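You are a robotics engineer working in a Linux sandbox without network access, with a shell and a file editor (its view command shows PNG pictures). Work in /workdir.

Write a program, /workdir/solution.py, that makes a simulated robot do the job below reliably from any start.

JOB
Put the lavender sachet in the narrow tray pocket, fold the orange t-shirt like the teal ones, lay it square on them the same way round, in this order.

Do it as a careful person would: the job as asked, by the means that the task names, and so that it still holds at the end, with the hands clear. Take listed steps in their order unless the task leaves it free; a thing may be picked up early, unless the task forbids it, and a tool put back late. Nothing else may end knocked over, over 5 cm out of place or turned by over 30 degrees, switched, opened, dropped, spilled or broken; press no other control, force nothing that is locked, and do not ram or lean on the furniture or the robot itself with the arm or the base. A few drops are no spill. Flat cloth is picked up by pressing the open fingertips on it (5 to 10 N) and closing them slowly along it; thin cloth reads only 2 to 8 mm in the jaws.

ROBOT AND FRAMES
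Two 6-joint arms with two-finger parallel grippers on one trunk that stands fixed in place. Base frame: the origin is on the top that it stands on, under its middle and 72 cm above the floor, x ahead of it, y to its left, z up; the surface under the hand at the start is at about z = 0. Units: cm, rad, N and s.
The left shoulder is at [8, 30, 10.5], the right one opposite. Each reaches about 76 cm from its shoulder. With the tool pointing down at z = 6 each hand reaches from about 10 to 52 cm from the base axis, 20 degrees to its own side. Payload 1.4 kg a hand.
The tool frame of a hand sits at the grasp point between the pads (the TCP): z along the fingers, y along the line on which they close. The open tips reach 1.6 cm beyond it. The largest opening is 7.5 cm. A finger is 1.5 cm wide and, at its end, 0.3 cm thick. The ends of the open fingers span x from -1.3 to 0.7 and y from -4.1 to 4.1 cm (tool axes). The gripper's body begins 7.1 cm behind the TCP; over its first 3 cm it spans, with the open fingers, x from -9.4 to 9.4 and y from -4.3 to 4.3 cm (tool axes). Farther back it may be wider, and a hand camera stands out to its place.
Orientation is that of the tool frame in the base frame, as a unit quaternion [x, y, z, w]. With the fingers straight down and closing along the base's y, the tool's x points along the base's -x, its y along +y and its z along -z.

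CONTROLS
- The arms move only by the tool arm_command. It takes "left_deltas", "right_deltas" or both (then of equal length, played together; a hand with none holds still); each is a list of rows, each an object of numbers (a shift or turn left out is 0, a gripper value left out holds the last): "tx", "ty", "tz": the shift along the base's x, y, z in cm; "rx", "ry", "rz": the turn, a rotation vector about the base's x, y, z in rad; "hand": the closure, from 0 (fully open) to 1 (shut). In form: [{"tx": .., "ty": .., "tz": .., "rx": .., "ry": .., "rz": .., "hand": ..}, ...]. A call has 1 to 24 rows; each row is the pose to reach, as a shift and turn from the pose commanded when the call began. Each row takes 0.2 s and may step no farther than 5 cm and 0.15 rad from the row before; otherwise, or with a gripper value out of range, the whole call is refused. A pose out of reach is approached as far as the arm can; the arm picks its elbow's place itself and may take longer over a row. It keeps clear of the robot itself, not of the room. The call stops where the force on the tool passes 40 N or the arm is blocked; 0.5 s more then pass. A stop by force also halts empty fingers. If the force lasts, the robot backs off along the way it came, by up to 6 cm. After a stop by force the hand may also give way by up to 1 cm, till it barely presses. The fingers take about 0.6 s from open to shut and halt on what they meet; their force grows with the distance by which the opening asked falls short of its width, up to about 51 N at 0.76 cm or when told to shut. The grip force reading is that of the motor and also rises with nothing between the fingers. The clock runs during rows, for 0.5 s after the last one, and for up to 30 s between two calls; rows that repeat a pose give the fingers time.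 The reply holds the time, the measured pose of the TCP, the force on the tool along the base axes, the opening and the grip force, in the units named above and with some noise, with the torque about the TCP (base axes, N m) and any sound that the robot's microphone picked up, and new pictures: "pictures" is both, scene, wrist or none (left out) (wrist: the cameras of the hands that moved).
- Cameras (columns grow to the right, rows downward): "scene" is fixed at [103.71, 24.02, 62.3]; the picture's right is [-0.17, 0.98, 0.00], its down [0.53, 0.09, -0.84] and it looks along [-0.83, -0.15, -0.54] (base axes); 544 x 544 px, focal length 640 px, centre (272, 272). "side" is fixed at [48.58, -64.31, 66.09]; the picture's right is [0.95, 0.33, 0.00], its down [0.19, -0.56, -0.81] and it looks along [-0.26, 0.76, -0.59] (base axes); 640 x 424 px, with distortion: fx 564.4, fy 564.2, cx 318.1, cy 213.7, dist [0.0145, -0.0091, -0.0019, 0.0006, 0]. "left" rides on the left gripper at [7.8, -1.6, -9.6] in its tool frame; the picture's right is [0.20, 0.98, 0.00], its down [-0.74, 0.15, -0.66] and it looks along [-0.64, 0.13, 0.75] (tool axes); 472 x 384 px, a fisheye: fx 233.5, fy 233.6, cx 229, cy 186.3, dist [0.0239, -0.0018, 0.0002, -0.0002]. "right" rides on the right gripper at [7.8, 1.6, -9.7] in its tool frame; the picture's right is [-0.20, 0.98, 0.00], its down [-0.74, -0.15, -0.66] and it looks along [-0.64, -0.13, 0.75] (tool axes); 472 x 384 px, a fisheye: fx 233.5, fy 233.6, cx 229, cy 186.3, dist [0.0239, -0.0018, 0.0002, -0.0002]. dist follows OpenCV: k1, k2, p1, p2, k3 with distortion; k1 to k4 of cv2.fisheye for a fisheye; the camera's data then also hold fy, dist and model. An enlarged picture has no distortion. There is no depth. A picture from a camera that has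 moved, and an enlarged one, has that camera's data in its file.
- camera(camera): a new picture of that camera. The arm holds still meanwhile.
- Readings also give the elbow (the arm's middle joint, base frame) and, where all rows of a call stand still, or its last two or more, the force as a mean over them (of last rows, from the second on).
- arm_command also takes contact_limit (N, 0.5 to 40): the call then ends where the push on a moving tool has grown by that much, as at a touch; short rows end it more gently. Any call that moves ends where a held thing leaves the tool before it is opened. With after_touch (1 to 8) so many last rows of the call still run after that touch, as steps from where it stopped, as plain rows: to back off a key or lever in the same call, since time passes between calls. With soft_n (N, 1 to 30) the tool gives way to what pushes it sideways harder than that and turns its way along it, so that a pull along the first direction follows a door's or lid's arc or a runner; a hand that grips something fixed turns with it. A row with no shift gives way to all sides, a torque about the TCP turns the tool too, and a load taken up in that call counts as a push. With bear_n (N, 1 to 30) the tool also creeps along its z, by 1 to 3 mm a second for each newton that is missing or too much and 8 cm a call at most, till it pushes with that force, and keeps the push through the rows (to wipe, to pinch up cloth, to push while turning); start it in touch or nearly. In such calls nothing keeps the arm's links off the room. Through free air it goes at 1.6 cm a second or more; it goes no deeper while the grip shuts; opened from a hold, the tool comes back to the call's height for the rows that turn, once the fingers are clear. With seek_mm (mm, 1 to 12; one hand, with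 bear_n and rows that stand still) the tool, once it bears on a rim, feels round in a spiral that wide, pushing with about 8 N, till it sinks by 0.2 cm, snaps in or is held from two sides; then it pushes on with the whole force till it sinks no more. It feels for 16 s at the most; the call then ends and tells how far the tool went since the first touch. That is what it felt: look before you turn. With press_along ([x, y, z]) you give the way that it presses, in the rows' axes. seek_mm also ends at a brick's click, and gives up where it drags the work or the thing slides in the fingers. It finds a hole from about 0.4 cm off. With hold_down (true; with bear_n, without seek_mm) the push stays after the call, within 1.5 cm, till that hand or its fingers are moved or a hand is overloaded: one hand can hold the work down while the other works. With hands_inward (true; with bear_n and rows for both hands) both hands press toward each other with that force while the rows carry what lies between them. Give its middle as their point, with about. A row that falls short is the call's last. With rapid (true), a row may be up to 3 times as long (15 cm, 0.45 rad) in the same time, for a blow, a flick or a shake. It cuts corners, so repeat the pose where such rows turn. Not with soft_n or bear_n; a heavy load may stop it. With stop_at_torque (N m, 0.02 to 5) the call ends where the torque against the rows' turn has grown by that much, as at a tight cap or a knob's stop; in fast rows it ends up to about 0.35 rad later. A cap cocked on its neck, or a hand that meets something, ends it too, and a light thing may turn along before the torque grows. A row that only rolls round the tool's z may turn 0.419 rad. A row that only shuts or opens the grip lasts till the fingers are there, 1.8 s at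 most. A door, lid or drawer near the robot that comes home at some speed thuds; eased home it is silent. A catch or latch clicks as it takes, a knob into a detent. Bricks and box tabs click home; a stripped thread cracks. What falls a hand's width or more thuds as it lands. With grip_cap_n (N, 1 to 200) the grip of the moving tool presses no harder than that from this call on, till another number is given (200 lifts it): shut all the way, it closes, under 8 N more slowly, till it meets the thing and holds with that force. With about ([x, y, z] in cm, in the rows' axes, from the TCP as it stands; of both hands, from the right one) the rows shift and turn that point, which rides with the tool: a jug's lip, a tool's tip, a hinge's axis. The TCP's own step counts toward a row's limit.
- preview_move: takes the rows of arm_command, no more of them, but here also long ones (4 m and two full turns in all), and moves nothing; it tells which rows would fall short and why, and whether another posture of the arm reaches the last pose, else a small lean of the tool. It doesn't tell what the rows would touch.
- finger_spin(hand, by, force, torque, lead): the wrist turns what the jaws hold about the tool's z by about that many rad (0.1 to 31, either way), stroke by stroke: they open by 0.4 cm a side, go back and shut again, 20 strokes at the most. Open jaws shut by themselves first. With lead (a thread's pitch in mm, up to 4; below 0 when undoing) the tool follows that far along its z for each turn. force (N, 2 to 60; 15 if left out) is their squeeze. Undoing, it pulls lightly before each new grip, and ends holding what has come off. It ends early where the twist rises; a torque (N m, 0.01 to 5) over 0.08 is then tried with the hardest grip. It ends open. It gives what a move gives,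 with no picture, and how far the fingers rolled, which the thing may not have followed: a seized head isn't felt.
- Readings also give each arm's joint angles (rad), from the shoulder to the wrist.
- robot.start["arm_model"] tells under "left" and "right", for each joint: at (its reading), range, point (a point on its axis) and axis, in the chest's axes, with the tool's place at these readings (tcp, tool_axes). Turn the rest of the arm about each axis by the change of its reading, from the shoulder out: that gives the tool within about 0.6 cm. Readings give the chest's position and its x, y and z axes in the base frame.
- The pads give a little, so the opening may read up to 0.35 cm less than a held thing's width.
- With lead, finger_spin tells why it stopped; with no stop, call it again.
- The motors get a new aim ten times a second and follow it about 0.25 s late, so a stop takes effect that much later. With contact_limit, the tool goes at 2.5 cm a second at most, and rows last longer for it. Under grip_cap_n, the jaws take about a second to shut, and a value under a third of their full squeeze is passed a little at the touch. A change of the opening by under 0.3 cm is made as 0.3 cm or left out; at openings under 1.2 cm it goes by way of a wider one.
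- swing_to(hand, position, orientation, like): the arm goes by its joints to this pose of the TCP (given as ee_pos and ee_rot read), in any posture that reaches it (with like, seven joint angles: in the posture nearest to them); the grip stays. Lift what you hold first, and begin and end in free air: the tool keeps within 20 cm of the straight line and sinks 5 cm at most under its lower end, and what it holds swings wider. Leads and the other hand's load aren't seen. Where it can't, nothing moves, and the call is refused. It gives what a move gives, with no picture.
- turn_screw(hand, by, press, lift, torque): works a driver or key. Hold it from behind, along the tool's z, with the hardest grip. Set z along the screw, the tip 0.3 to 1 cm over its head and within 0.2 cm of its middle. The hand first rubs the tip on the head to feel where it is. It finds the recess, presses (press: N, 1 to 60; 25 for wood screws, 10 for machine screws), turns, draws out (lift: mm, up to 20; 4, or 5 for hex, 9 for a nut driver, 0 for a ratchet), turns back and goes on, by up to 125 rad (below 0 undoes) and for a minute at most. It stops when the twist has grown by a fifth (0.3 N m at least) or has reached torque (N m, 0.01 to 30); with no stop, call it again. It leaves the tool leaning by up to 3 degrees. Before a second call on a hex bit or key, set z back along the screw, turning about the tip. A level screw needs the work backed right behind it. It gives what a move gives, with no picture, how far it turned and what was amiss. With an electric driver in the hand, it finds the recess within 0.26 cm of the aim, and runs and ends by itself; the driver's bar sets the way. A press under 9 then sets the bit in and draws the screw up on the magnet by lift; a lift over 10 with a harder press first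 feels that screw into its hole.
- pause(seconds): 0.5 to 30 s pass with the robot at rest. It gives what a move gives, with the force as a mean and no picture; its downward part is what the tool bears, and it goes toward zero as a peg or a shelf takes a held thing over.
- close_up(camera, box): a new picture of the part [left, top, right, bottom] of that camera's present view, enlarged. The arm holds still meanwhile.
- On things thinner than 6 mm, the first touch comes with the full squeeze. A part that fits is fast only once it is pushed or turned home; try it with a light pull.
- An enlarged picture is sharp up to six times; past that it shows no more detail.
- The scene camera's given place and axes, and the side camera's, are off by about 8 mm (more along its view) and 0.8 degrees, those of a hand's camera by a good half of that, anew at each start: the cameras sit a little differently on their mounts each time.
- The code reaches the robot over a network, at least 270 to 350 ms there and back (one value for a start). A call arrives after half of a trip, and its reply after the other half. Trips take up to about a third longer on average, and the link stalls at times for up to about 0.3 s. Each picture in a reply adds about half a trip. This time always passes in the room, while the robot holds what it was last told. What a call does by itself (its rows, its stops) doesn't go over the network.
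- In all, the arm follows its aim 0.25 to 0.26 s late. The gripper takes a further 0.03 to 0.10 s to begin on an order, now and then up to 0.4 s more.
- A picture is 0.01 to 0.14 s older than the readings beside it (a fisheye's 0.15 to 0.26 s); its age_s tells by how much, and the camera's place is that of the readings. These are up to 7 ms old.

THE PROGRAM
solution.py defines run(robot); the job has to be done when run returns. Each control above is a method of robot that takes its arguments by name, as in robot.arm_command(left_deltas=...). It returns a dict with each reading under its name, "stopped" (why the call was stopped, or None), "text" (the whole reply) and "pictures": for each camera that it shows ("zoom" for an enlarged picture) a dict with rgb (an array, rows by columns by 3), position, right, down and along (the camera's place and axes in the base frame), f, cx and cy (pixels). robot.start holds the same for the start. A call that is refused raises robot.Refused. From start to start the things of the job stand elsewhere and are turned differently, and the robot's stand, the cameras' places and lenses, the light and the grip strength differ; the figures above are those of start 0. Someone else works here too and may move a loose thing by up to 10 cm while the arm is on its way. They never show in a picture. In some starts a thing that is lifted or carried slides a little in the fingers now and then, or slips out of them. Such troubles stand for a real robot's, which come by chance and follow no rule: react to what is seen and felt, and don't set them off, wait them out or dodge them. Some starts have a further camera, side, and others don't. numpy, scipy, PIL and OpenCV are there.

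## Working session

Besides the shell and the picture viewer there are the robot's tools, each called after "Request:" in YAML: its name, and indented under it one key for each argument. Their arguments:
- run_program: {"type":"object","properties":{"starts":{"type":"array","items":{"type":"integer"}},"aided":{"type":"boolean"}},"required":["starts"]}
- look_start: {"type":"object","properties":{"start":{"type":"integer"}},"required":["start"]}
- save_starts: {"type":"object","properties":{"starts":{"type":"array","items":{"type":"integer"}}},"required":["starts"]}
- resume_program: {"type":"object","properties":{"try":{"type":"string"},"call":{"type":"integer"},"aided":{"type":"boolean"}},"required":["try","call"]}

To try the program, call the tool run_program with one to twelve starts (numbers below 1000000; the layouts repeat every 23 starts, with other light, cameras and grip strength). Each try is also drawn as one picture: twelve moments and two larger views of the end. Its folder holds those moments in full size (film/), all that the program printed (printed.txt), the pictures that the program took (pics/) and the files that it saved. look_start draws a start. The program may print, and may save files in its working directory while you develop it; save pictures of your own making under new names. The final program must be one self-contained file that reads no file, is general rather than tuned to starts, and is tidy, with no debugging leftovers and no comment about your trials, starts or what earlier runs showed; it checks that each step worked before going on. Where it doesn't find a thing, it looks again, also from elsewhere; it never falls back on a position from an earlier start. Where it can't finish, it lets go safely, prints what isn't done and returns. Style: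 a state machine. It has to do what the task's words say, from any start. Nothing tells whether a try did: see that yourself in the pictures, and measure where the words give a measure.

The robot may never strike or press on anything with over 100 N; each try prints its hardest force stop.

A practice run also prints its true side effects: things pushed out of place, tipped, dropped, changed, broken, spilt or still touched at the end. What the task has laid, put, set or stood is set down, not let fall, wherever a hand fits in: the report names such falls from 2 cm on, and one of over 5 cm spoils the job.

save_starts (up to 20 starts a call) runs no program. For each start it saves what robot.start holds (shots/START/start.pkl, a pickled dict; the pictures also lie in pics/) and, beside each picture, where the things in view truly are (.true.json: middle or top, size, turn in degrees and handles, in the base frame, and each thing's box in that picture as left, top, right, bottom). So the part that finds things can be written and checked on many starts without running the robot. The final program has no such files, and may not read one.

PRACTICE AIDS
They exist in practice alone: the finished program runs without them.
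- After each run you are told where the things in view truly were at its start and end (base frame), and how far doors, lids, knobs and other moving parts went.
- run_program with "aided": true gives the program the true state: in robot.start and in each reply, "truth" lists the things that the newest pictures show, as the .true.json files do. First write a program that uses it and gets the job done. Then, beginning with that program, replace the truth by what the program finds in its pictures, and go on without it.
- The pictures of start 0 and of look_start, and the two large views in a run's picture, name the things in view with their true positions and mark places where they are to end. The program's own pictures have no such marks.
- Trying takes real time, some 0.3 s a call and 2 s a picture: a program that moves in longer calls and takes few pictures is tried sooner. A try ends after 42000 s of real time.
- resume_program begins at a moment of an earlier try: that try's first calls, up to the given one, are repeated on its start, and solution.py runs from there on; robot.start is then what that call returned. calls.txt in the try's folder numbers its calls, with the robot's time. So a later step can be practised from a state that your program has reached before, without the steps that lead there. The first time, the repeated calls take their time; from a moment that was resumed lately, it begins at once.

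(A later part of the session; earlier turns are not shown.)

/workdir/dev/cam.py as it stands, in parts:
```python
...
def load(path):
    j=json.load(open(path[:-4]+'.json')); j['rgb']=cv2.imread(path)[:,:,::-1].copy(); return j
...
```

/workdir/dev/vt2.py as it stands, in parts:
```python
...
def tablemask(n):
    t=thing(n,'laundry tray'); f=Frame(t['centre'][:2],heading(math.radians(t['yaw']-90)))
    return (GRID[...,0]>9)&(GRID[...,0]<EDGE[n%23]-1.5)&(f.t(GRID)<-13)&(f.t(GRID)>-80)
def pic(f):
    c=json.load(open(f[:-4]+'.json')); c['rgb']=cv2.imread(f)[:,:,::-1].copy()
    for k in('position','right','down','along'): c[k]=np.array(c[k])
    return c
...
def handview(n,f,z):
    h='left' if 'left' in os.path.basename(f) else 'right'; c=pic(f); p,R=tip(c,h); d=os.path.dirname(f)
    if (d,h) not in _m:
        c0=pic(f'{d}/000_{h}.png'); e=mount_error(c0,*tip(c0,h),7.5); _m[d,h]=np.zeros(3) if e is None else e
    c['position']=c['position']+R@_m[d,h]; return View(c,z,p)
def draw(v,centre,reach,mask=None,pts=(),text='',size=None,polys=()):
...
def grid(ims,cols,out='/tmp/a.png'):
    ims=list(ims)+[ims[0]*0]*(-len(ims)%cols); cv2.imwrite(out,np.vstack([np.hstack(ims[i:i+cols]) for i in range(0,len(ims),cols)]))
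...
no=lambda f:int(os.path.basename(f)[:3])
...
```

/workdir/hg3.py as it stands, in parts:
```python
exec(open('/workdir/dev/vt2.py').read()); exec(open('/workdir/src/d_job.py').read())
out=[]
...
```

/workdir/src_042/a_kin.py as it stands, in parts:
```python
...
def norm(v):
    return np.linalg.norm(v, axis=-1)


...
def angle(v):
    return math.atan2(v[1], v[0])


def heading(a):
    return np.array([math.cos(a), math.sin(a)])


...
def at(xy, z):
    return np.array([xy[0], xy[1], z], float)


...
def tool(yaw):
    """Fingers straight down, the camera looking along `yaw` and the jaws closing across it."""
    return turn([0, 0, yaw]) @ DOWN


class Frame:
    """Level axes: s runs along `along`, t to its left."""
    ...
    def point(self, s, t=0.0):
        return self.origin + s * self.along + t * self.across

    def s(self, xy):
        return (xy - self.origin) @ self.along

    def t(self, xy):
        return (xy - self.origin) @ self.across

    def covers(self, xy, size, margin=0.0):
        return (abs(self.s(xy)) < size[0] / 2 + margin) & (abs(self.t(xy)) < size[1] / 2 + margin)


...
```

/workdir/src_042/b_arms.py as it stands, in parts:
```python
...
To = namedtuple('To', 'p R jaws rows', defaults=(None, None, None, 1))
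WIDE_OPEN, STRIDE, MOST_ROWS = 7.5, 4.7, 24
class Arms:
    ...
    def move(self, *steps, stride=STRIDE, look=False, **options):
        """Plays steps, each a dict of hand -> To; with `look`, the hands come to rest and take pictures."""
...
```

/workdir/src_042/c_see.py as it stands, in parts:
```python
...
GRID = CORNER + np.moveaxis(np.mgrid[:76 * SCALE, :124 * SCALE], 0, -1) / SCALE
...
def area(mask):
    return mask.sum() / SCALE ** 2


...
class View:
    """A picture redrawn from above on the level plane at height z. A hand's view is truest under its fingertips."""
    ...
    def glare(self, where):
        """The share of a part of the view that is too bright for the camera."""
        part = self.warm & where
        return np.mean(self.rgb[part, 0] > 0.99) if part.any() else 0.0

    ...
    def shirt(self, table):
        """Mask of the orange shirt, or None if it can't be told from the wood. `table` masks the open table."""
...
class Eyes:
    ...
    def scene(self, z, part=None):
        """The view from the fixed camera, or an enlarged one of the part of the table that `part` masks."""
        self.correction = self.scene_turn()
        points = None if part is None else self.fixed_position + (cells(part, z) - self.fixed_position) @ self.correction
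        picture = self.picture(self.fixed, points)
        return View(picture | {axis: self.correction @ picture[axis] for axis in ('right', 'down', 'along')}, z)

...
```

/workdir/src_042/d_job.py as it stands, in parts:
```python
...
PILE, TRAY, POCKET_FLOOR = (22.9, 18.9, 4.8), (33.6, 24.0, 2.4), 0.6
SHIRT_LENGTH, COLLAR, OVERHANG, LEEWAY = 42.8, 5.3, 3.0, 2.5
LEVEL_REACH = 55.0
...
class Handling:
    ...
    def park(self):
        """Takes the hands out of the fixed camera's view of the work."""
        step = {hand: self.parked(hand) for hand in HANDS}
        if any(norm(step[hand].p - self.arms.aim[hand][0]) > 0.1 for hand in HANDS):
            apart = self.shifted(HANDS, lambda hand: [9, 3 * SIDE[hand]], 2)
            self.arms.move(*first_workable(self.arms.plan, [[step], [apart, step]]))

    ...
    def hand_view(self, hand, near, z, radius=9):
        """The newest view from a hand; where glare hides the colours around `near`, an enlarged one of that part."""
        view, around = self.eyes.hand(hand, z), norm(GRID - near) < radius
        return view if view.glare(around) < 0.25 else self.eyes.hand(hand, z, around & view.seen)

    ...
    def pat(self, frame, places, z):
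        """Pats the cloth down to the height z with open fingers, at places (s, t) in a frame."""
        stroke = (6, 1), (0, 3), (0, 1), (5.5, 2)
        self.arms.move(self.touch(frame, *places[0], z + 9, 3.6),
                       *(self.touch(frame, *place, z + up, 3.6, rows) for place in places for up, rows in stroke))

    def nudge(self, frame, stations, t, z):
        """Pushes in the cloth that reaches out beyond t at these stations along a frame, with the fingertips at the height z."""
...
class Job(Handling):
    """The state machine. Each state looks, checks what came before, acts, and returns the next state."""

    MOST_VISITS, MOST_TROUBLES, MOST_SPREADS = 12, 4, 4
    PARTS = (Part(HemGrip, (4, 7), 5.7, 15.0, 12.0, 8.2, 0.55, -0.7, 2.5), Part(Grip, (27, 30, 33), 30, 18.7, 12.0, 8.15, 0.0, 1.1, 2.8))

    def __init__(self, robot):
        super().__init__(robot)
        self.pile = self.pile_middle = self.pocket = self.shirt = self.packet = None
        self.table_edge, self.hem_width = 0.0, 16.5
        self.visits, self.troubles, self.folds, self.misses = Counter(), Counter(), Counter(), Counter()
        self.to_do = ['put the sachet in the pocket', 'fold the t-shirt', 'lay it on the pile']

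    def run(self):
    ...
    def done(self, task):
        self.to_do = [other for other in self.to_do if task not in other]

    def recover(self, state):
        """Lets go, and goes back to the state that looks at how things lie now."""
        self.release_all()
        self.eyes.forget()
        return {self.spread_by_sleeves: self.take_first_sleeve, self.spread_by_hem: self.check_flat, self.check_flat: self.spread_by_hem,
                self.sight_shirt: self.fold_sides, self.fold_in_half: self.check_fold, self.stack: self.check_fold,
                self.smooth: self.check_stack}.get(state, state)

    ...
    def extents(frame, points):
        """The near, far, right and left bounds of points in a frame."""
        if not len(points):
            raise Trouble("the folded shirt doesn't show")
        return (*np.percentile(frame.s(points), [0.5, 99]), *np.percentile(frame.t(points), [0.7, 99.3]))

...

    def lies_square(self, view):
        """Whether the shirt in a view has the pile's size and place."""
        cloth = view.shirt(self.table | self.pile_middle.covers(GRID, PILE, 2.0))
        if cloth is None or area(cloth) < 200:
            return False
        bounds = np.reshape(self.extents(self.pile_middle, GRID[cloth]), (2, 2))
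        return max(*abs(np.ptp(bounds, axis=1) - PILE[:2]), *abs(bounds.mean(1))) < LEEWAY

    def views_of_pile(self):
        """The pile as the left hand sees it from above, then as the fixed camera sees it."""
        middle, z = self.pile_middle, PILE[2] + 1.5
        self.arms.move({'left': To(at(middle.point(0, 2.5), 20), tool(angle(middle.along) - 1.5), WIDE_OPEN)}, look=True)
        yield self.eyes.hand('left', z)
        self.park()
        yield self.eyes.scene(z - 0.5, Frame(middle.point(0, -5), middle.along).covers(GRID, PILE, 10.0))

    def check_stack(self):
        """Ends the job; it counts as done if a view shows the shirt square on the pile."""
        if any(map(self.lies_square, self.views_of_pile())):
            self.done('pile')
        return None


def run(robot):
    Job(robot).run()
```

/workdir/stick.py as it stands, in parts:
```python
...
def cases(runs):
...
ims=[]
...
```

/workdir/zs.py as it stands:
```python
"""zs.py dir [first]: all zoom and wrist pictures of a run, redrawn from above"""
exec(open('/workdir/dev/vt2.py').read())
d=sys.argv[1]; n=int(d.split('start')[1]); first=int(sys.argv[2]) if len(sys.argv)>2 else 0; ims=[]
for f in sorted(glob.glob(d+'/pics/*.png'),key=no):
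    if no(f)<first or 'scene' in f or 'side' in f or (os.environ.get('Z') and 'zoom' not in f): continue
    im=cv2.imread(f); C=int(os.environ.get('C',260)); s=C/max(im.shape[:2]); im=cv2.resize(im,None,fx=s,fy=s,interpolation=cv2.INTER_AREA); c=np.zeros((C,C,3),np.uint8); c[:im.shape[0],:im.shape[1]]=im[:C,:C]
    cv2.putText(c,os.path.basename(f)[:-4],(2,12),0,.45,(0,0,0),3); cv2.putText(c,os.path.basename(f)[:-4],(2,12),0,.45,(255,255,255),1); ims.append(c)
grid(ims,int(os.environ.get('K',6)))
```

View /tmp/a.png

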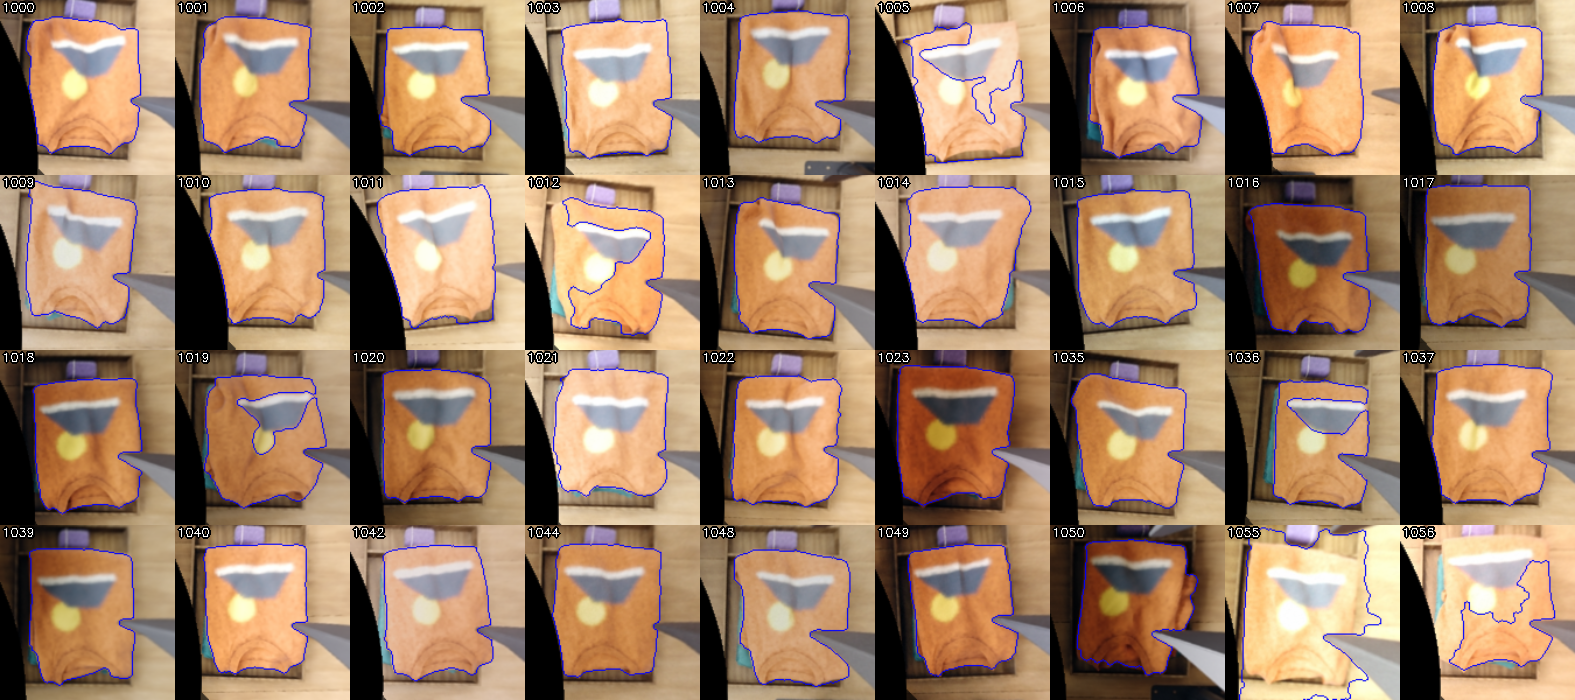

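```bash
cd /workdir && cat > lt.py <<'E'
exec(open('/workdir/dev/vt2.py').read())
rows=[]
for d in sorted(glob.glob('runs/038_*')+glob.glob('runs/040_*')):
    try:
        L=open(d+'/log.txt').read().splitlines(); n=int(d.split('start')[1])
        i=max(k for k,l in enumerate(L) if l.startswith('STATE check_fold')); fr=eval(L[i].split('frame')[1]); F=Frame(fr[:2],heading(math.radians(fr[2])))
        T=json.loads([l for l in L[i:] if l.startswith('TRUTH check_fold')][0].split(' ',4)[4])
        j=max(k for k,l in enumerate(L) if l.startswith('STATE fold_in_half')); P=[json.loads(l.split(' ',4)[4]) for l in L[j:i] if l.startswith('TRUTH')][-1]
        c=np.array(P['corners'])[:,:2]; c=c[np.argsort(F.s(c))[:2]]; R=[l for l in L if l.startswith('RESULT')][0]; t=eval(R.split(' t ')[1].split(' top')[0])
        sl=F.t(np.array(T['own_corners'])[2:,:2]); sl0=F.t(np.array(P['own_corners'])[2:,:2]); s0=F.s(np.array(P['own_corners'])[2:,:2])
        rows.append((n%23,f"{d[5:8]} {n} hem mid {F.t(c).mean():4.1f} w {np.ptp(F.t(c)):.1f} neck drawn {F.t(np.array(P['neck'][:2])):4.1f} folded {F.t(np.array(T['neck'][:2])):4.1f} end {t[4]:4.1f} | sleeves before t{np.round(sl0,1)} s{np.round(s0,1)} after {np.round(sl,1)}"))
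    except Exception as e: pass
for r in sorted(rows): print('L%-2d'%r[0],r[1])
E
OMP_NUM_THREADS=1 python lt.py; OMP_NUM_THREADS=1 python zs.py runs/042_start1050 50
```

```text
L0  040 483 hem mid -0.5 w 15.5 neck drawn -0.0 folded -1.1 end -0.8 | sleeves before t[ 5.4 -4.9] s[30.8 33. ] after [ 4.6 -9.8]
L1  040 484 hem mid -0.3 w 15.0 neck drawn -0.0 folded -1.3 end -0.8 | sleeves before t[ 4.1 -3.3] s[29.4 30.6] after [ 1.  -7.5]
L2  038 462 hem mid  0.4 w 16.7 neck drawn  0.8 folded  1.4 end  1.7 | sleeves before t[ 3.7 -5.3] s[32.1 32.4] after [ 3.3 -6. ]
L2  040 485 hem mid  0.4 w 15.9 neck drawn  0.1 folded  1.0 end  0.8 | sleeves before t[ 6.4 -4.4] s[31.5 33.2] after [ 7.7 -7.1]
L3  038 463 hem mid  0.5 w 16.1 neck drawn -0.3 folded -1.1 end -0.8 | sleeves before t[ 1.7 -4.9] s[27.5 29.2] after [ 2.3 -7.2]
L3  040 486 hem mid  0.3 w 17.2 neck drawn -0.3 folded -1.1 end -1.0 | sleeves before t[ 3. -4.] s[28.3 30.8] after [ 4.1 -8.4]
L4  038 464 hem mid  0.5 w 17.4 neck drawn  0.2 folded -1.3 end -1.5 | sleeves before t[ 6.3 -3.2] s[33.5 30.5] after [-0.3 -8. ]
L4  040 487 hem mid -0.2 w 15.3 neck drawn -0.2 folded -1.7 end -0.6 | sleeves before t[ 3.9 -5.6] s[30.8 32. ] after [  3.4 -11.4]
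L5  040 488 hem mid -0.7 w 16.7 neck drawn -0.1 folded -1.5 end -0.7 | sleeves before t[ 5.  -5.5] s[28.9 32.6] after [ 5.5 -3.6]
L6  038 466 hem mid -0.9 w 15.5 neck drawn  0.3 folded -1.8 end -1.0 | sleeves before t[ 2.6 -4.4] s[33.8 30.7] after [  1.7 -11.4]
L6  040 489 hem mid -0.3 w 14.6 neck drawn  0.1 folded -0.6 end  0.2 | sleeves before t[-2.1 -6.7] s[27.  33.3] after [-1.3 -9. ]
L7  040 490 hem mid -0.2 w 14.3 neck drawn  0.7 folded -1.0 end -0.4 | sleeves before t[ 4.  -3.4] s[29.1 32.4] after [ 2.1 -4.6]
L8  038 468 hem mid -0.4 w 17.3 neck drawn -0.2 folded -0.5 end -1.3 | sleeves before t[ 3.7 -5.6] s[29.6 32.8] after [ 2.6 -7.1]
L8  040 491 hem mid -0.2 w 17.0 neck drawn -0.3 folded -0.9 end -0.8 | sleeves before t[-1.1 -4.5] s[28.8 31.2] after [ 4.3 -6.8]
L9  040 492 hem mid  0.2 w 15.9 neck drawn  0.5 folded -0.1 end  0.9 | sleeves before t[ 4.8 -3.4] s[32.6 32.5] after [ 2.8 -5.3]
L10 038 470 hem mid -0.4 w 17.1 neck drawn  0.5 folded -0.1 end -1.3 | sleeves before t[ 2.9 -4.8] s[29.3 32.7] after [ 4.  -9.5]
L10 040 493 hem mid  0.2 w 15.7 neck drawn  0.2 folded -0.5 end -1.1 | sleeves before t[ 6.8 -6.6] s[32.7 33.2] after [ 3.5 -8.9]
L11 038 471 hem mid -0.9 w 16.7 neck drawn  0.1 folded -0.6 end -0.7 | sleeves before t[ 6.4 -3.6] s[32.7 29.5] after [ 5.3 -5.2]
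L12 038 472 hem mid -0.5 w 17.5 neck drawn  0.0 folded -0.8 end -0.1 | sleeves before t[ 5.1 -3.6] s[29.8 29.1] after [ 4.7 -8.6]
L14 038 474 hem mid  0.5 w 15.7 neck drawn  0.5 folded  0.9 end  0.5 | sleeves before t[ 6.  -2.5] s[29.8 29.3] after [ 6.  -1.6]
L15 038 452 hem mid  0.6 w 14.9 neck drawn  0.1 folded  0.5 end  0.9 | sleeves before t[ 0.2 -3.8] s[28.  28.5] after [-0.7 -6.5]
L20 038 480 hem mid  0.6 w 15.9 neck drawn  1.3 folded  2.3 end  1.7 | sleeves before t[ 2.4 -4. ] s[28.4 31. ] after [ 6.4 -4.1]
L22 038 482 hem mid  0.7 w 17.1 neck drawn  0.7 folded  0.8 end  0.5 | sleeves before t[ 4.8 -3.2] s[30.8 29.2] after [ 3.7 -7. ]
```

View /tmp/a.png

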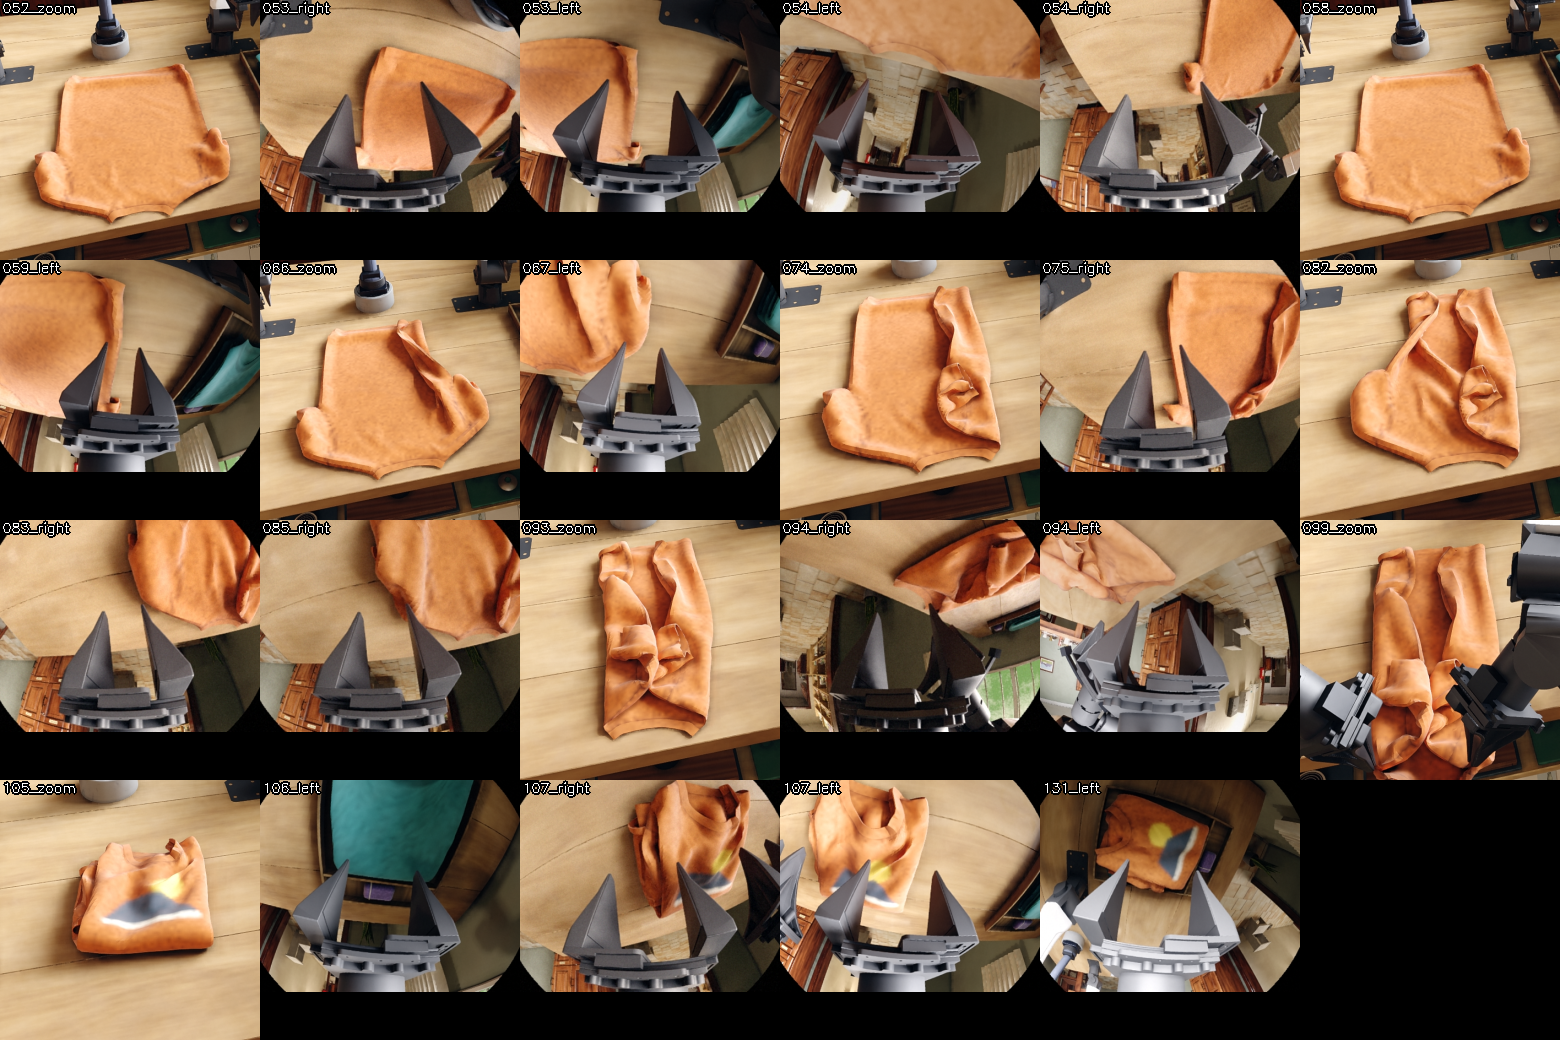

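```bash
cd /workdir && python - <<'E'
p='src/d_job.py'; s=open(p).read()
def rep(a,b):
    global s
    assert s.count(a)==1,a
    s=s.replace(a,b)
rep("SHIRT_LENGTH, COLLAR, OVERHANG, LEEWAY = 42.8, 5.3, 3.0, 2.5","SHIRT_LENGTH, COLLAR, OVERHANG, LEEWAY, MOST_BULGE = 42.8, 5.3, 3.0, 2.5, 1.5")
rep("self.smooth: self.check_stack}.get(state, state)","self.smooth: self.check_stack, self.tuck_in: self.check_stack}.get(state, state)")
rep("self.table_edge, self.hem_width = 0.0, 16.5","self.table_edge, self.hem_width, self.bulges = 0.0, 16.5, {}")
rep("MOST_VISITS, MOST_TROUBLES, MOST_SPREADS = 12, 4, 4","MOST_VISITS, MOST_TROUBLES, MOST_SPREADS, MOST_TUCKS = 12, 4, 4, 1")
rep("'fold the t-shirt', 'lay it on the pile']","'fold the t-shirt', 'lay it neatly on the pile']")
i=s.index("    def lies_square(self, view):"); j=s.index("def run(robot):")
s=s[:i]+'''    def views_of_pile(self):
        """The pile as the left hand sees it from above, then as the fixed camera sees it."""
        middle, z = self.pile_middle, PILE[2] + 1.5
        self.arms.move({'left': To(at(middle.point(0, 2.5), 20), tool(angle(middle.along) - 1.5), WIDE_OPEN)}, look=True)
        yield self.hand_view('left', middle.point(0, -3), z, radius=19)
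        self.park()
        yield self.eyes.scene(z - 0.5, Frame(middle.point(0, -5), middle.along).covers(GRID, PILE, 10.0))

    def lies_square(self, points):
        """Whether the shirt with these points has the pile's size and place."""
        bounds = np.reshape(self.extents(self.pile_middle, points), (2, 2))
        return max(*abs(np.ptp(bounds, axis=1) - PILE[:2]), *abs(bounds.mean(1))) < LEEWAY

    def find_bulges(self, points):
        """For each side of the shirt that has one, the station at which cloth sticks out too far beyond that side's line."""
        s, t, stations, bulges = self.pile_middle.s(points), self.pile_middle.t(points), np.arange(-9, 11), {}
        for side in (1, -1):
            reach = np.array([(side * t[abs(s - station) < 0.5]).max(initial=0.0) for station in stations])
            if reach.max() > max(np.median(reach) + MOST_BULGE, PILE[1] / 2):
                bulges[side] = stations[reach.argmax()]
        return bulges

    def check_stack(self):
        """The job counts as done once a view shows the shirt square on the pile, with nothing sticking out."""
        for view in self.views_of_pile():
            cloth = view.shirt(self.table | self.pile_middle.covers(GRID, PILE, 2.0))
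            if cloth is None or not 0.55 < area(cloth) / (PILE[0] * PILE[1]) < 1.2:
                continue
            self.bulges = self.find_bulges(GRID[cloth])
            if self.bulges:
                return self.tuck_in if self.visits[self.tuck_in] < self.MOST_TUCKS else None
            if self.lies_square(GRID[cloth]):
                self.done('pile')
                break
        return None

    def tuck_in(self):
        """Pushes in the cloth that sticks out at the sides, just above the teal shirts, and pats it down."""
        for side, station in self.bulges.items():
            stations = np.clip(station, -4.5, 8.0) + np.array([1.5, -1.5])
            self.nudge(self.pile_middle, stations, side * (PILE[1] / 2 - 1.2), PILE[2] + 0.8)
            self.pat(self.pile_middle, [(s, side * 5.5) for s in stations], PILE[2] + 0.5)
        return self.check_stack


'''+s[j:]
open(p,'w').write(s)
E
awk 'length>140' src/*.py; cat > stick3.py <<'E'
exec(open('/workdir/stick.py').read().split('ims=[]')[0]); exec(open('/workdir/src/d_job.py').read())
J=Job.__new__(Job)
for n,P,f in cases(sys.argv[1:]):
    J.pile_middle=P; v=handview(n,f,6.3); m=v.shirt(tablemask(n)|P.covers(GRID,PILE,2.0))
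    print(n,'area',round(area(m)/PILE[0]/PILE[1],2),'square',J.lies_square(GRID[m]),'bulges',{k:int(x) for k,x in J.find_bulges(GRID[m]).items()},'glare',round(v.glare(norm(GRID-P.point(0,-3))<19),2))
E
OMP_NUM_THREADS=1 python stick3.py 039 041 042; grep -n "smooth" -A14 runs/040_start486/log.txt | grep "^[0-9]*.\[" | cut -c1-140; cat dev/mock2.py
```

```text
1000 area 0.92 square True bulges {} glare 0.13
1001 area 0.89 square True bulges {} glare 0.01
1002 area 0.82 square True bulges {} glare 0.05
1003 area 0.93 square True bulges {} glare 0.19
1004 area 0.92 square True bulges {} glare 0.0
1005 area 0.64 square True bulges {1: 8} glare 0.16
1006 area 0.85 square True bulges {} glare 0.05
1007 area 0.87 square True bulges {} glare 0.34
1008 area 0.88 square True bulges {} glare 0.15
1009 area 0.9 square True bulges {} glare 0.0
1010 area 0.93 square True bulges {} glare 0.0
1011 area 0.95 square True bulges {} glare 0.25
1012 area 0.51 square False bulges {} glare 0.37
1013 area 0.85 square True bulges {} glare 0.0
1014 area 0.97 square True bulges {-1: 9} glare 0.0
1015 area 0.98 square True bulges {} glare 0.0
1016 area 0.88 square True bulges {} glare 0.0
1017 area 0.95 square True bulges {} glare 0.0
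1018 area 0.87 square True bulges {} glare 0.0
1019 area 0.77 square True bulges {} glare 0.0
1020 area 0.91 square True bulges {} glare 0.0
1021 area 0.89 square True bulges {} glare 0.12
1022 area 0.88 square True bulges {} glare 0.0
1023 area 0.97 square True bulges {} glare 0.0
1035 area 0.86 square True bulges {} glare 0.0
1036 area 0.6 square False bulges {} glare 0.0
1037 area 1.01 square True bulges {} glare 0.01
1039 area 0.88 square True bulges {} glare 0.0
1040 area 0.84 square True bulges {} glare 0.13
1042 area 0.86 square True bulges {} glare 0.0
1044 area 0.88 square True bulges {} glare 0.0
1048 area 0.89 square True bulges {} glare 0.0
1049 area 0.8 square True bulges {} glare 0.0
1050 area 0.86 square True bulges {-1: 5} glare 0.0
1055 area 1.36 square False bulges {-1: -1} glare 0.68
1056 area 0.39 square False bulges {} glare 0.53
187-[233.1 real 6] n11 gap20.1 l cmd[26.0, 22.5, 19.0] at[26.0, 22.6, 18.8] Fz-3.9 w3.04 r cmd[26.0, -29.5, 19.0] at[25.9, -29.0, 19.0] Fz1.
188-[238.9 real 70] n24 gap44.6 l cmd[38.2, 25.7, 5.6] at[38.3, 25.6, 6.2] Fz3.0 w3.63 
189-[244.6 real 144] n24 gap44.8 l cmd[29.3, 35.0, 5.5] at[29.4, 35.0, 6.0] Fz3.7 w3.63 
190-[250.3 real 132] n24 gap43.6 l cmd[25.4, 34.6, 5.4] at[25.4, 34.7, 5.9] Fz2.7 w3.63 
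191-[255.9 real 126] n24 gap46.3 l cmd[36.1, 26.6, 5.6] at[36.2, 26.6, 6.0] Fz2.1 w3.63 
192-[260.6 real 91] n19 gap45.8 l cmd[38.3, 36.3, 11.2] at[38.0, 36.2, 10.5] Fz-3.3 w3.63 
194-[264.1 real 10] n13 gap45.5 l cmd[30.1, 32.5, 20.0] at[30.4, 32.6, 19.9] Fz3.2 w7.49 left
198-[270.6 real 11] n24 gap46.5 l cmd[35.2, 42.6, 6.1] at[35.1, 42.8, 5.9] Fz1.6 w0.59 
199-[272.8 real 13] n7 gap50.7 l cmd[35.0, 45.2, 12.2] at[34.7, 45.1, 12.1] Fz-2.7 w0.59 
200-[278.4 real 67] n24 gap36.3 l cmd[37.3, 18.6, 6.2] at[37.3, 18.9, 6.4] Fz-1.7 w0.59 
"""Kinematic stand-in with synthetic pictures; the shirt's shape is scripted from the job's state."""
import sys,pickle,json,os,time,io,contextlib,numpy as np,cv2
from scipy.spatial.transform import Rotation as Rot
sys.path[:0]=['/workdir']
import solution as S
EDGE={0:62,1:62,2:62,3:62,4:62,5:67,6:62,7:62,8:62,9:60,10:67,11:62,12:62,13:59,14:62,15:54.5,16:67,17:62,18:59,19:62,20:62,21:62,22:62}
def rect(c,yaw,l,w): f=S.Frame(c[:2],S.heading(yaw)); return np.array([f.point(a*l/2,b*w/2) for a,b in((1,1),(1,-1),(-1,-1),(-1,1))])
class Mock:
    class Refused(Exception): pass
    def __init__(s,n):
        s.n=n; s.start=pickle.load(open(f'/workdir/shots/{n}/start.pkl','rb')); s.T=json.load(open(f'/workdir/shots/{n}/pics/000_scene.true.json'))['things']; s.start['truth']=s.T
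        s.t=0; s.cmd={h:(np.array(s.start[h+'_ee_pos']),Rot.from_quat(s.start[h+'_ee_rot'])) for h in S.HANDS}; s.notes={}; s.q={}; s.w={h:7.5 for h in S.HANDS}
        s.mount={h:(s.cmd[h][1].inv().apply(np.array(s.start['pictures'][h]['position'])-s.cmd[h][0]),{k:s.cmd[h][1].inv().apply(s.start['pictures'][h][k]) for k in('right','down','along')}) for h in S.HANDS}
        get=lambda k:max((t for t in s.T if k in t['name']),key=lambda t:t.get('centre',[0,0,0])[2]); s.pile=get('teal'); s.sachet=dict(get('sachet')); s.heap=get('orange'); s.stage='heap'; s.folded=set(); s.rays={}
    def cloth(s):
        job=S.DEV['job']; y=job.lane
        if s.stage=='heap':
            c=np.array(s.heap['centre'][:2]); k=np.array(s.heap['own_corners'][2][:2]); d=S.unit(k-c); e=S.left_of(d)
            return np.array([k,c+4*d+7*e,c-9*d+6*e,c-9*d-6*e,c+4*d-7*e]),0
        if s.stage=='one': y=s.cmd['left'][0][1]-17; return np.array([[25,y-6.5],[34,y-6.5],[38,y+10],[25,y+10]]),0
        far=min(55,job.table_edge-3.5)
        if s.stage=='spread': return np.array([[far-26,y-15],[far-5,y-15],[far,y-23],[far,y+22],[far-5,y+15],[far-26,y+15]]),0
        if s.stage=='piled': return rect(s.pile['centre'],np.radians(s.pile['yaw']-90),22,18.5),6.5
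        if s.stage=='half': return rect([s.hem+8,y],0,22.6,19.4),1
        side=lambda h:np.array(([[0,9.2],[38.7,9.2],[40.7,7.5],[42.5,5.3],[41.5,1]] if (h,1) in s.folded else ([[0,9.2],[10,9.5]] if (h,0) in s.folded else [[0,15]])+[[24,15],[24,19],[35,19],[40.7,7.5],[42.5,5.3],[41.5,1]]))*[1,S.SIDE[h]]
        return np.vstack([side('left'),side('right')[::-1]])+[s.hem,y],0
    def render(s,name,box=None):
        p=dict(s.start['pictures'][name])
        if box:
            H,W=p['rgb'].shape[:2]; k=min(W/(box[2]-box[0]),H/(box[3]-box[1])); p.update(f=p['f']*k,cx=W/2+(p['cx']-(box[0]+box[2])/2)*k,cy=H/2+(p['cy']-(box[1]+box[3])/2)*k)
        if name in S.HANDS:
            c,R=s.cmd[name]; p['position']=c+R.apply(s.mount[name][0]); p.update({k:R.apply(v) for k,v in s.mount[name][1].items()})
        H,W=p['rgb'].shape[:2]; v,u=np.mgrid[:H,:W]; x,y=(u-p['cx'])/p['f'],(v-p['cy'])/p['f']; z=np.ones_like(x)
        if name in S.HANDS:
            td=np.hypot(x,y)+1e-9; t=td
            for _ in range(3): t=td/(1+p['dist'][0]*t*t+p['dist'][1]*t**4)
            x,y,z=x/td*np.sin(t),y/td*np.sin(t),np.cos(t)
        d=x[...,None]*np.array(p['right'])+y[...,None]*np.array(p['down'])+z[...,None]*np.array(p['along']); im=np.full((H,W,3),40,np.uint8); o=np.array(p['position'])-([0,0,S.droop(name,c)] if name in S.HANDS else 0)
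        layers=[(np.array([[-10,-90],[EDGE[s.n%23],-90],[EDGE[s.n%23],90],[-10,90]]),0,(205,172,130)),(rect(s.pile['centre'],np.radians(s.pile['yaw']-90),22.1,17.5),3.8,(50,140,135)),
                (rect(s.sachet['centre'],np.radians(s.sachet['yaw']),6.2,4),1.4,(150,125,190))]
        if 'job' in S.DEV: layers.append((*s.cloth(),(220,135,75)))
        for poly,h,col in layers:
            k=(h-o[2])/np.minimum(d[...,2],-1e-3); g=((o[:2]+k[...,None]*d[...,:2]+[20,100])*8).astype(np.float32)
            m=np.zeros((1600,900),np.uint8); cv2.fillPoly(m,[np.round((poly+[20,100])*8).astype(np.int32)],1)
            im[cv2.remap(m,np.clip(g,-5,3000),None,cv2.INTER_NEAREST)>0]=col
        p['rgb']=np.clip(im+np.random.normal(0,2,im.shape),0,255).astype(np.uint8); return p
    def arm_command(s,pictures=None,**k):
        r={'stopped':None,'text':'','truth':s.T}; old=dict(s.cmd); n=max(len(k.get(h+'_deltas',[])) for h in old); assert n<=24; st=S.DEV['state']
        for i in range(n):
            tips={}
            for h in old:
                if h+'_deltas' in k:
                    w=k[h+'_deltas'][i]; p=old[h][0]+[w['tx'],w['ty'],w['tz']]; R=Rot.from_rotvec([w['rx'],w['ry'],w['rz']])*old[h][1]
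                    assert np.linalg.norm(p-s.cmd[h][0])<=5 and (R*s.cmd[h][1].inv()).magnitude()<=.15,(st,h,i); s.cmd[h]=(p,R)
                    was=s.w[h]; s.w[h]=max(7.5*(1-w['hand']),4.1 if st=='stow_sachet' else .3); tip=p+1.6*R.as_matrix()[:,2]
                    if st=='stow_sachet' and was<4.2<s.w[h]: s.sachet.update(centre=tip,yaw=np.degrees(S.angle(R.as_matrix()[:,0])))
                    if st=='take_first_sleeve' and was<.31 and tip[2]>20: s.stage='one'
                    if was<.31<s.w[h]:
                        if st=='spread_by_sleeves': s.stage='spread'
                        if st=='spread_by_hem': s.stage='flat'; s.hem=tip[0]-2.2
                        if st=='fold_sides': s.folded.add((h,int(tip[0]-s.hem>22)))
                        if st=='fold_in_half': s.stage='half'; s.hem=tip[0]+0.6
                        if st=='unfold': s.stage='flat'
                        if st=='stack': s.stage='piled'
                    if s.w[h]<.31<was: s.grabbed=dict(getattr(s,'grabbed',{}),**{h:tip[1]})
                M=s.cmd[h][1].as_matrix(); tips[h]=(s.cmd[h][0]+1.6*M[:,2],M); q=S.joints(h,*tips[h])
                if not ((q>S.Q_LOW-.02)&(q<S.Q_HIGH+.02)).all() and s.t>1: s.notes[st+' reach '+h[0]]=tips[h][0].round(0).tolist()
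                if h in s.q and abs(q-s.q[h]).max()>.5: s.notes[st+' jump '+h[0]]=round(float(abs(q-s.q[h]).max()),2)
                s.q[h]=q
            g=S.gap(*(S.spheres(h,*tips[h]) for h in S.HANDS))
            if g<1.0: s.notes[st+' gap']=min(round(float(g),1),s.notes.get(st+' gap',9))
        for h in old: r.update({h+'_ee_pos':s.cmd[h][0].round(2).tolist(),h+'_ee_rot':s.cmd[h][1].as_quat(),h+'_force':[0,0,0],h+'_grip_width':round(max(s.w[h],.7*(st=='stack')),2)})
        r['pictures']={c:s.render(c) for c in (['scene'] if pictures in('scene','both') else [])+[h for h in old if pictures in('wrist','both') and h+'_deltas' in k]}
        s.t+=n*.2+.9; r['time_s']=s.t; return r
    def close_up(s,camera,box): s.t+=.55; return {'pictures':{'zoom':s.render(camera,box)}}
    def camera(s,camera): s.t+=.55; return {'pictures':{camera:s.render(camera)}}
def one(n):
    os.makedirs(f'/tmp/mock/start{n}',exist_ok=True); os.chdir(f'/tmp/mock/start{n}'); S._log=None; S.DEV.pop('job',0)
    m=Mock(n); t=time.time(); out=io.StringIO()
    with contextlib.redirect_stdout(out): S.run(m)
    return f"{n} sim {m.t:.0f} cpu {time.time()-t:.0f} {m.stage} {m.notes} {' | '.join(dict.fromkeys(out.getvalue().splitlines()))[:330]}"
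if __name__=='__main__':
    import multiprocessing as mp
    with mp.Pool(2,maxtasksperchild=1) as P:
        for l in P.imap(one,[int(a) for a in sys.argv[1:]] or range(23)): print(l,flush=True)
```

```bash
cd /workdir && sed -i "s/yield self.hand_view('left', middle.point(0, -3), z, radius=19)/yield self.hand_view('left', middle.point(0, -2), z, radius=16)/; s/not 0.55 < area(cloth)/not 0.7 < area(cloth)/" src/d_job.py && cat > stick4.py <<'E'
exec(open('/workdir/stick.py').read().split('ims=[]')[0]); exec(open('/workdir/src/d_job.py').read())
J=Job.__new__(Job); ims=[]
for n,P,f in cases(sys.argv[1:]):
    Z=[g for g in sorted(glob.glob(os.path.dirname(f)+'/*_zoom.png'),key=no) if no(g)>no(f)-6 and json.load(open(g[:-4]+'.json'))['position'][2]>40]
    if not Z: continue
    v=View(pic(Z[-1]),5.8); m=v.shirt(tablemask(n)|P.covers(GRID,PILE,2.0))
    if m is None: print(n,None); continue
    J.pile_middle=Frame(GRID[m].mean(0)-.5*P.along,P.along)
    print(n,'area',round(area(m)/PILE[0]/PILE[1],2),'square',J.lies_square(GRID[m]),'bulges',{k:int(x) for k,x in J.find_bulges(GRID[m]).items()})
    ims.append(draw(v,P.origin,17,mask=m,size=175,text=str(n)))
grid(ims,9)
E
OMP_NUM_THREADS=1 python stick4.py 039 041 042 040
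```

```text
1012 area 0.94 square True bulges {}
1036 area 0.86 square True bulges {}
1055 area 1.0 square True bulges {}
1056 area 0.78 square True bulges {}
483 area 0.91 square True bulges {}
484 area 0.91 square True bulges {}
485 area 0.98 square True bulges {}
486 area 0.93 square True bulges {}
487 area 0.64 square True bulges {}
488 area 0.9 square True bulges {1: 8}
489 area 0.87 square True bulges {}
490 area 0.96 square True bulges {}
491 area 0.97 square True bulges {}
492 area 0.72 square True bulges {}
493 area 0.9 square True bulges {}Traceback (most recent call last):
  File "/workdir/stick4.py", line 3, in <module>
    for n,P,f in cases(sys.argv[1:]):
                 ~~~~~^^^^^^^^^^^^^^
  File "<string>", line 10, in cases
IndexError: list index out of range
```

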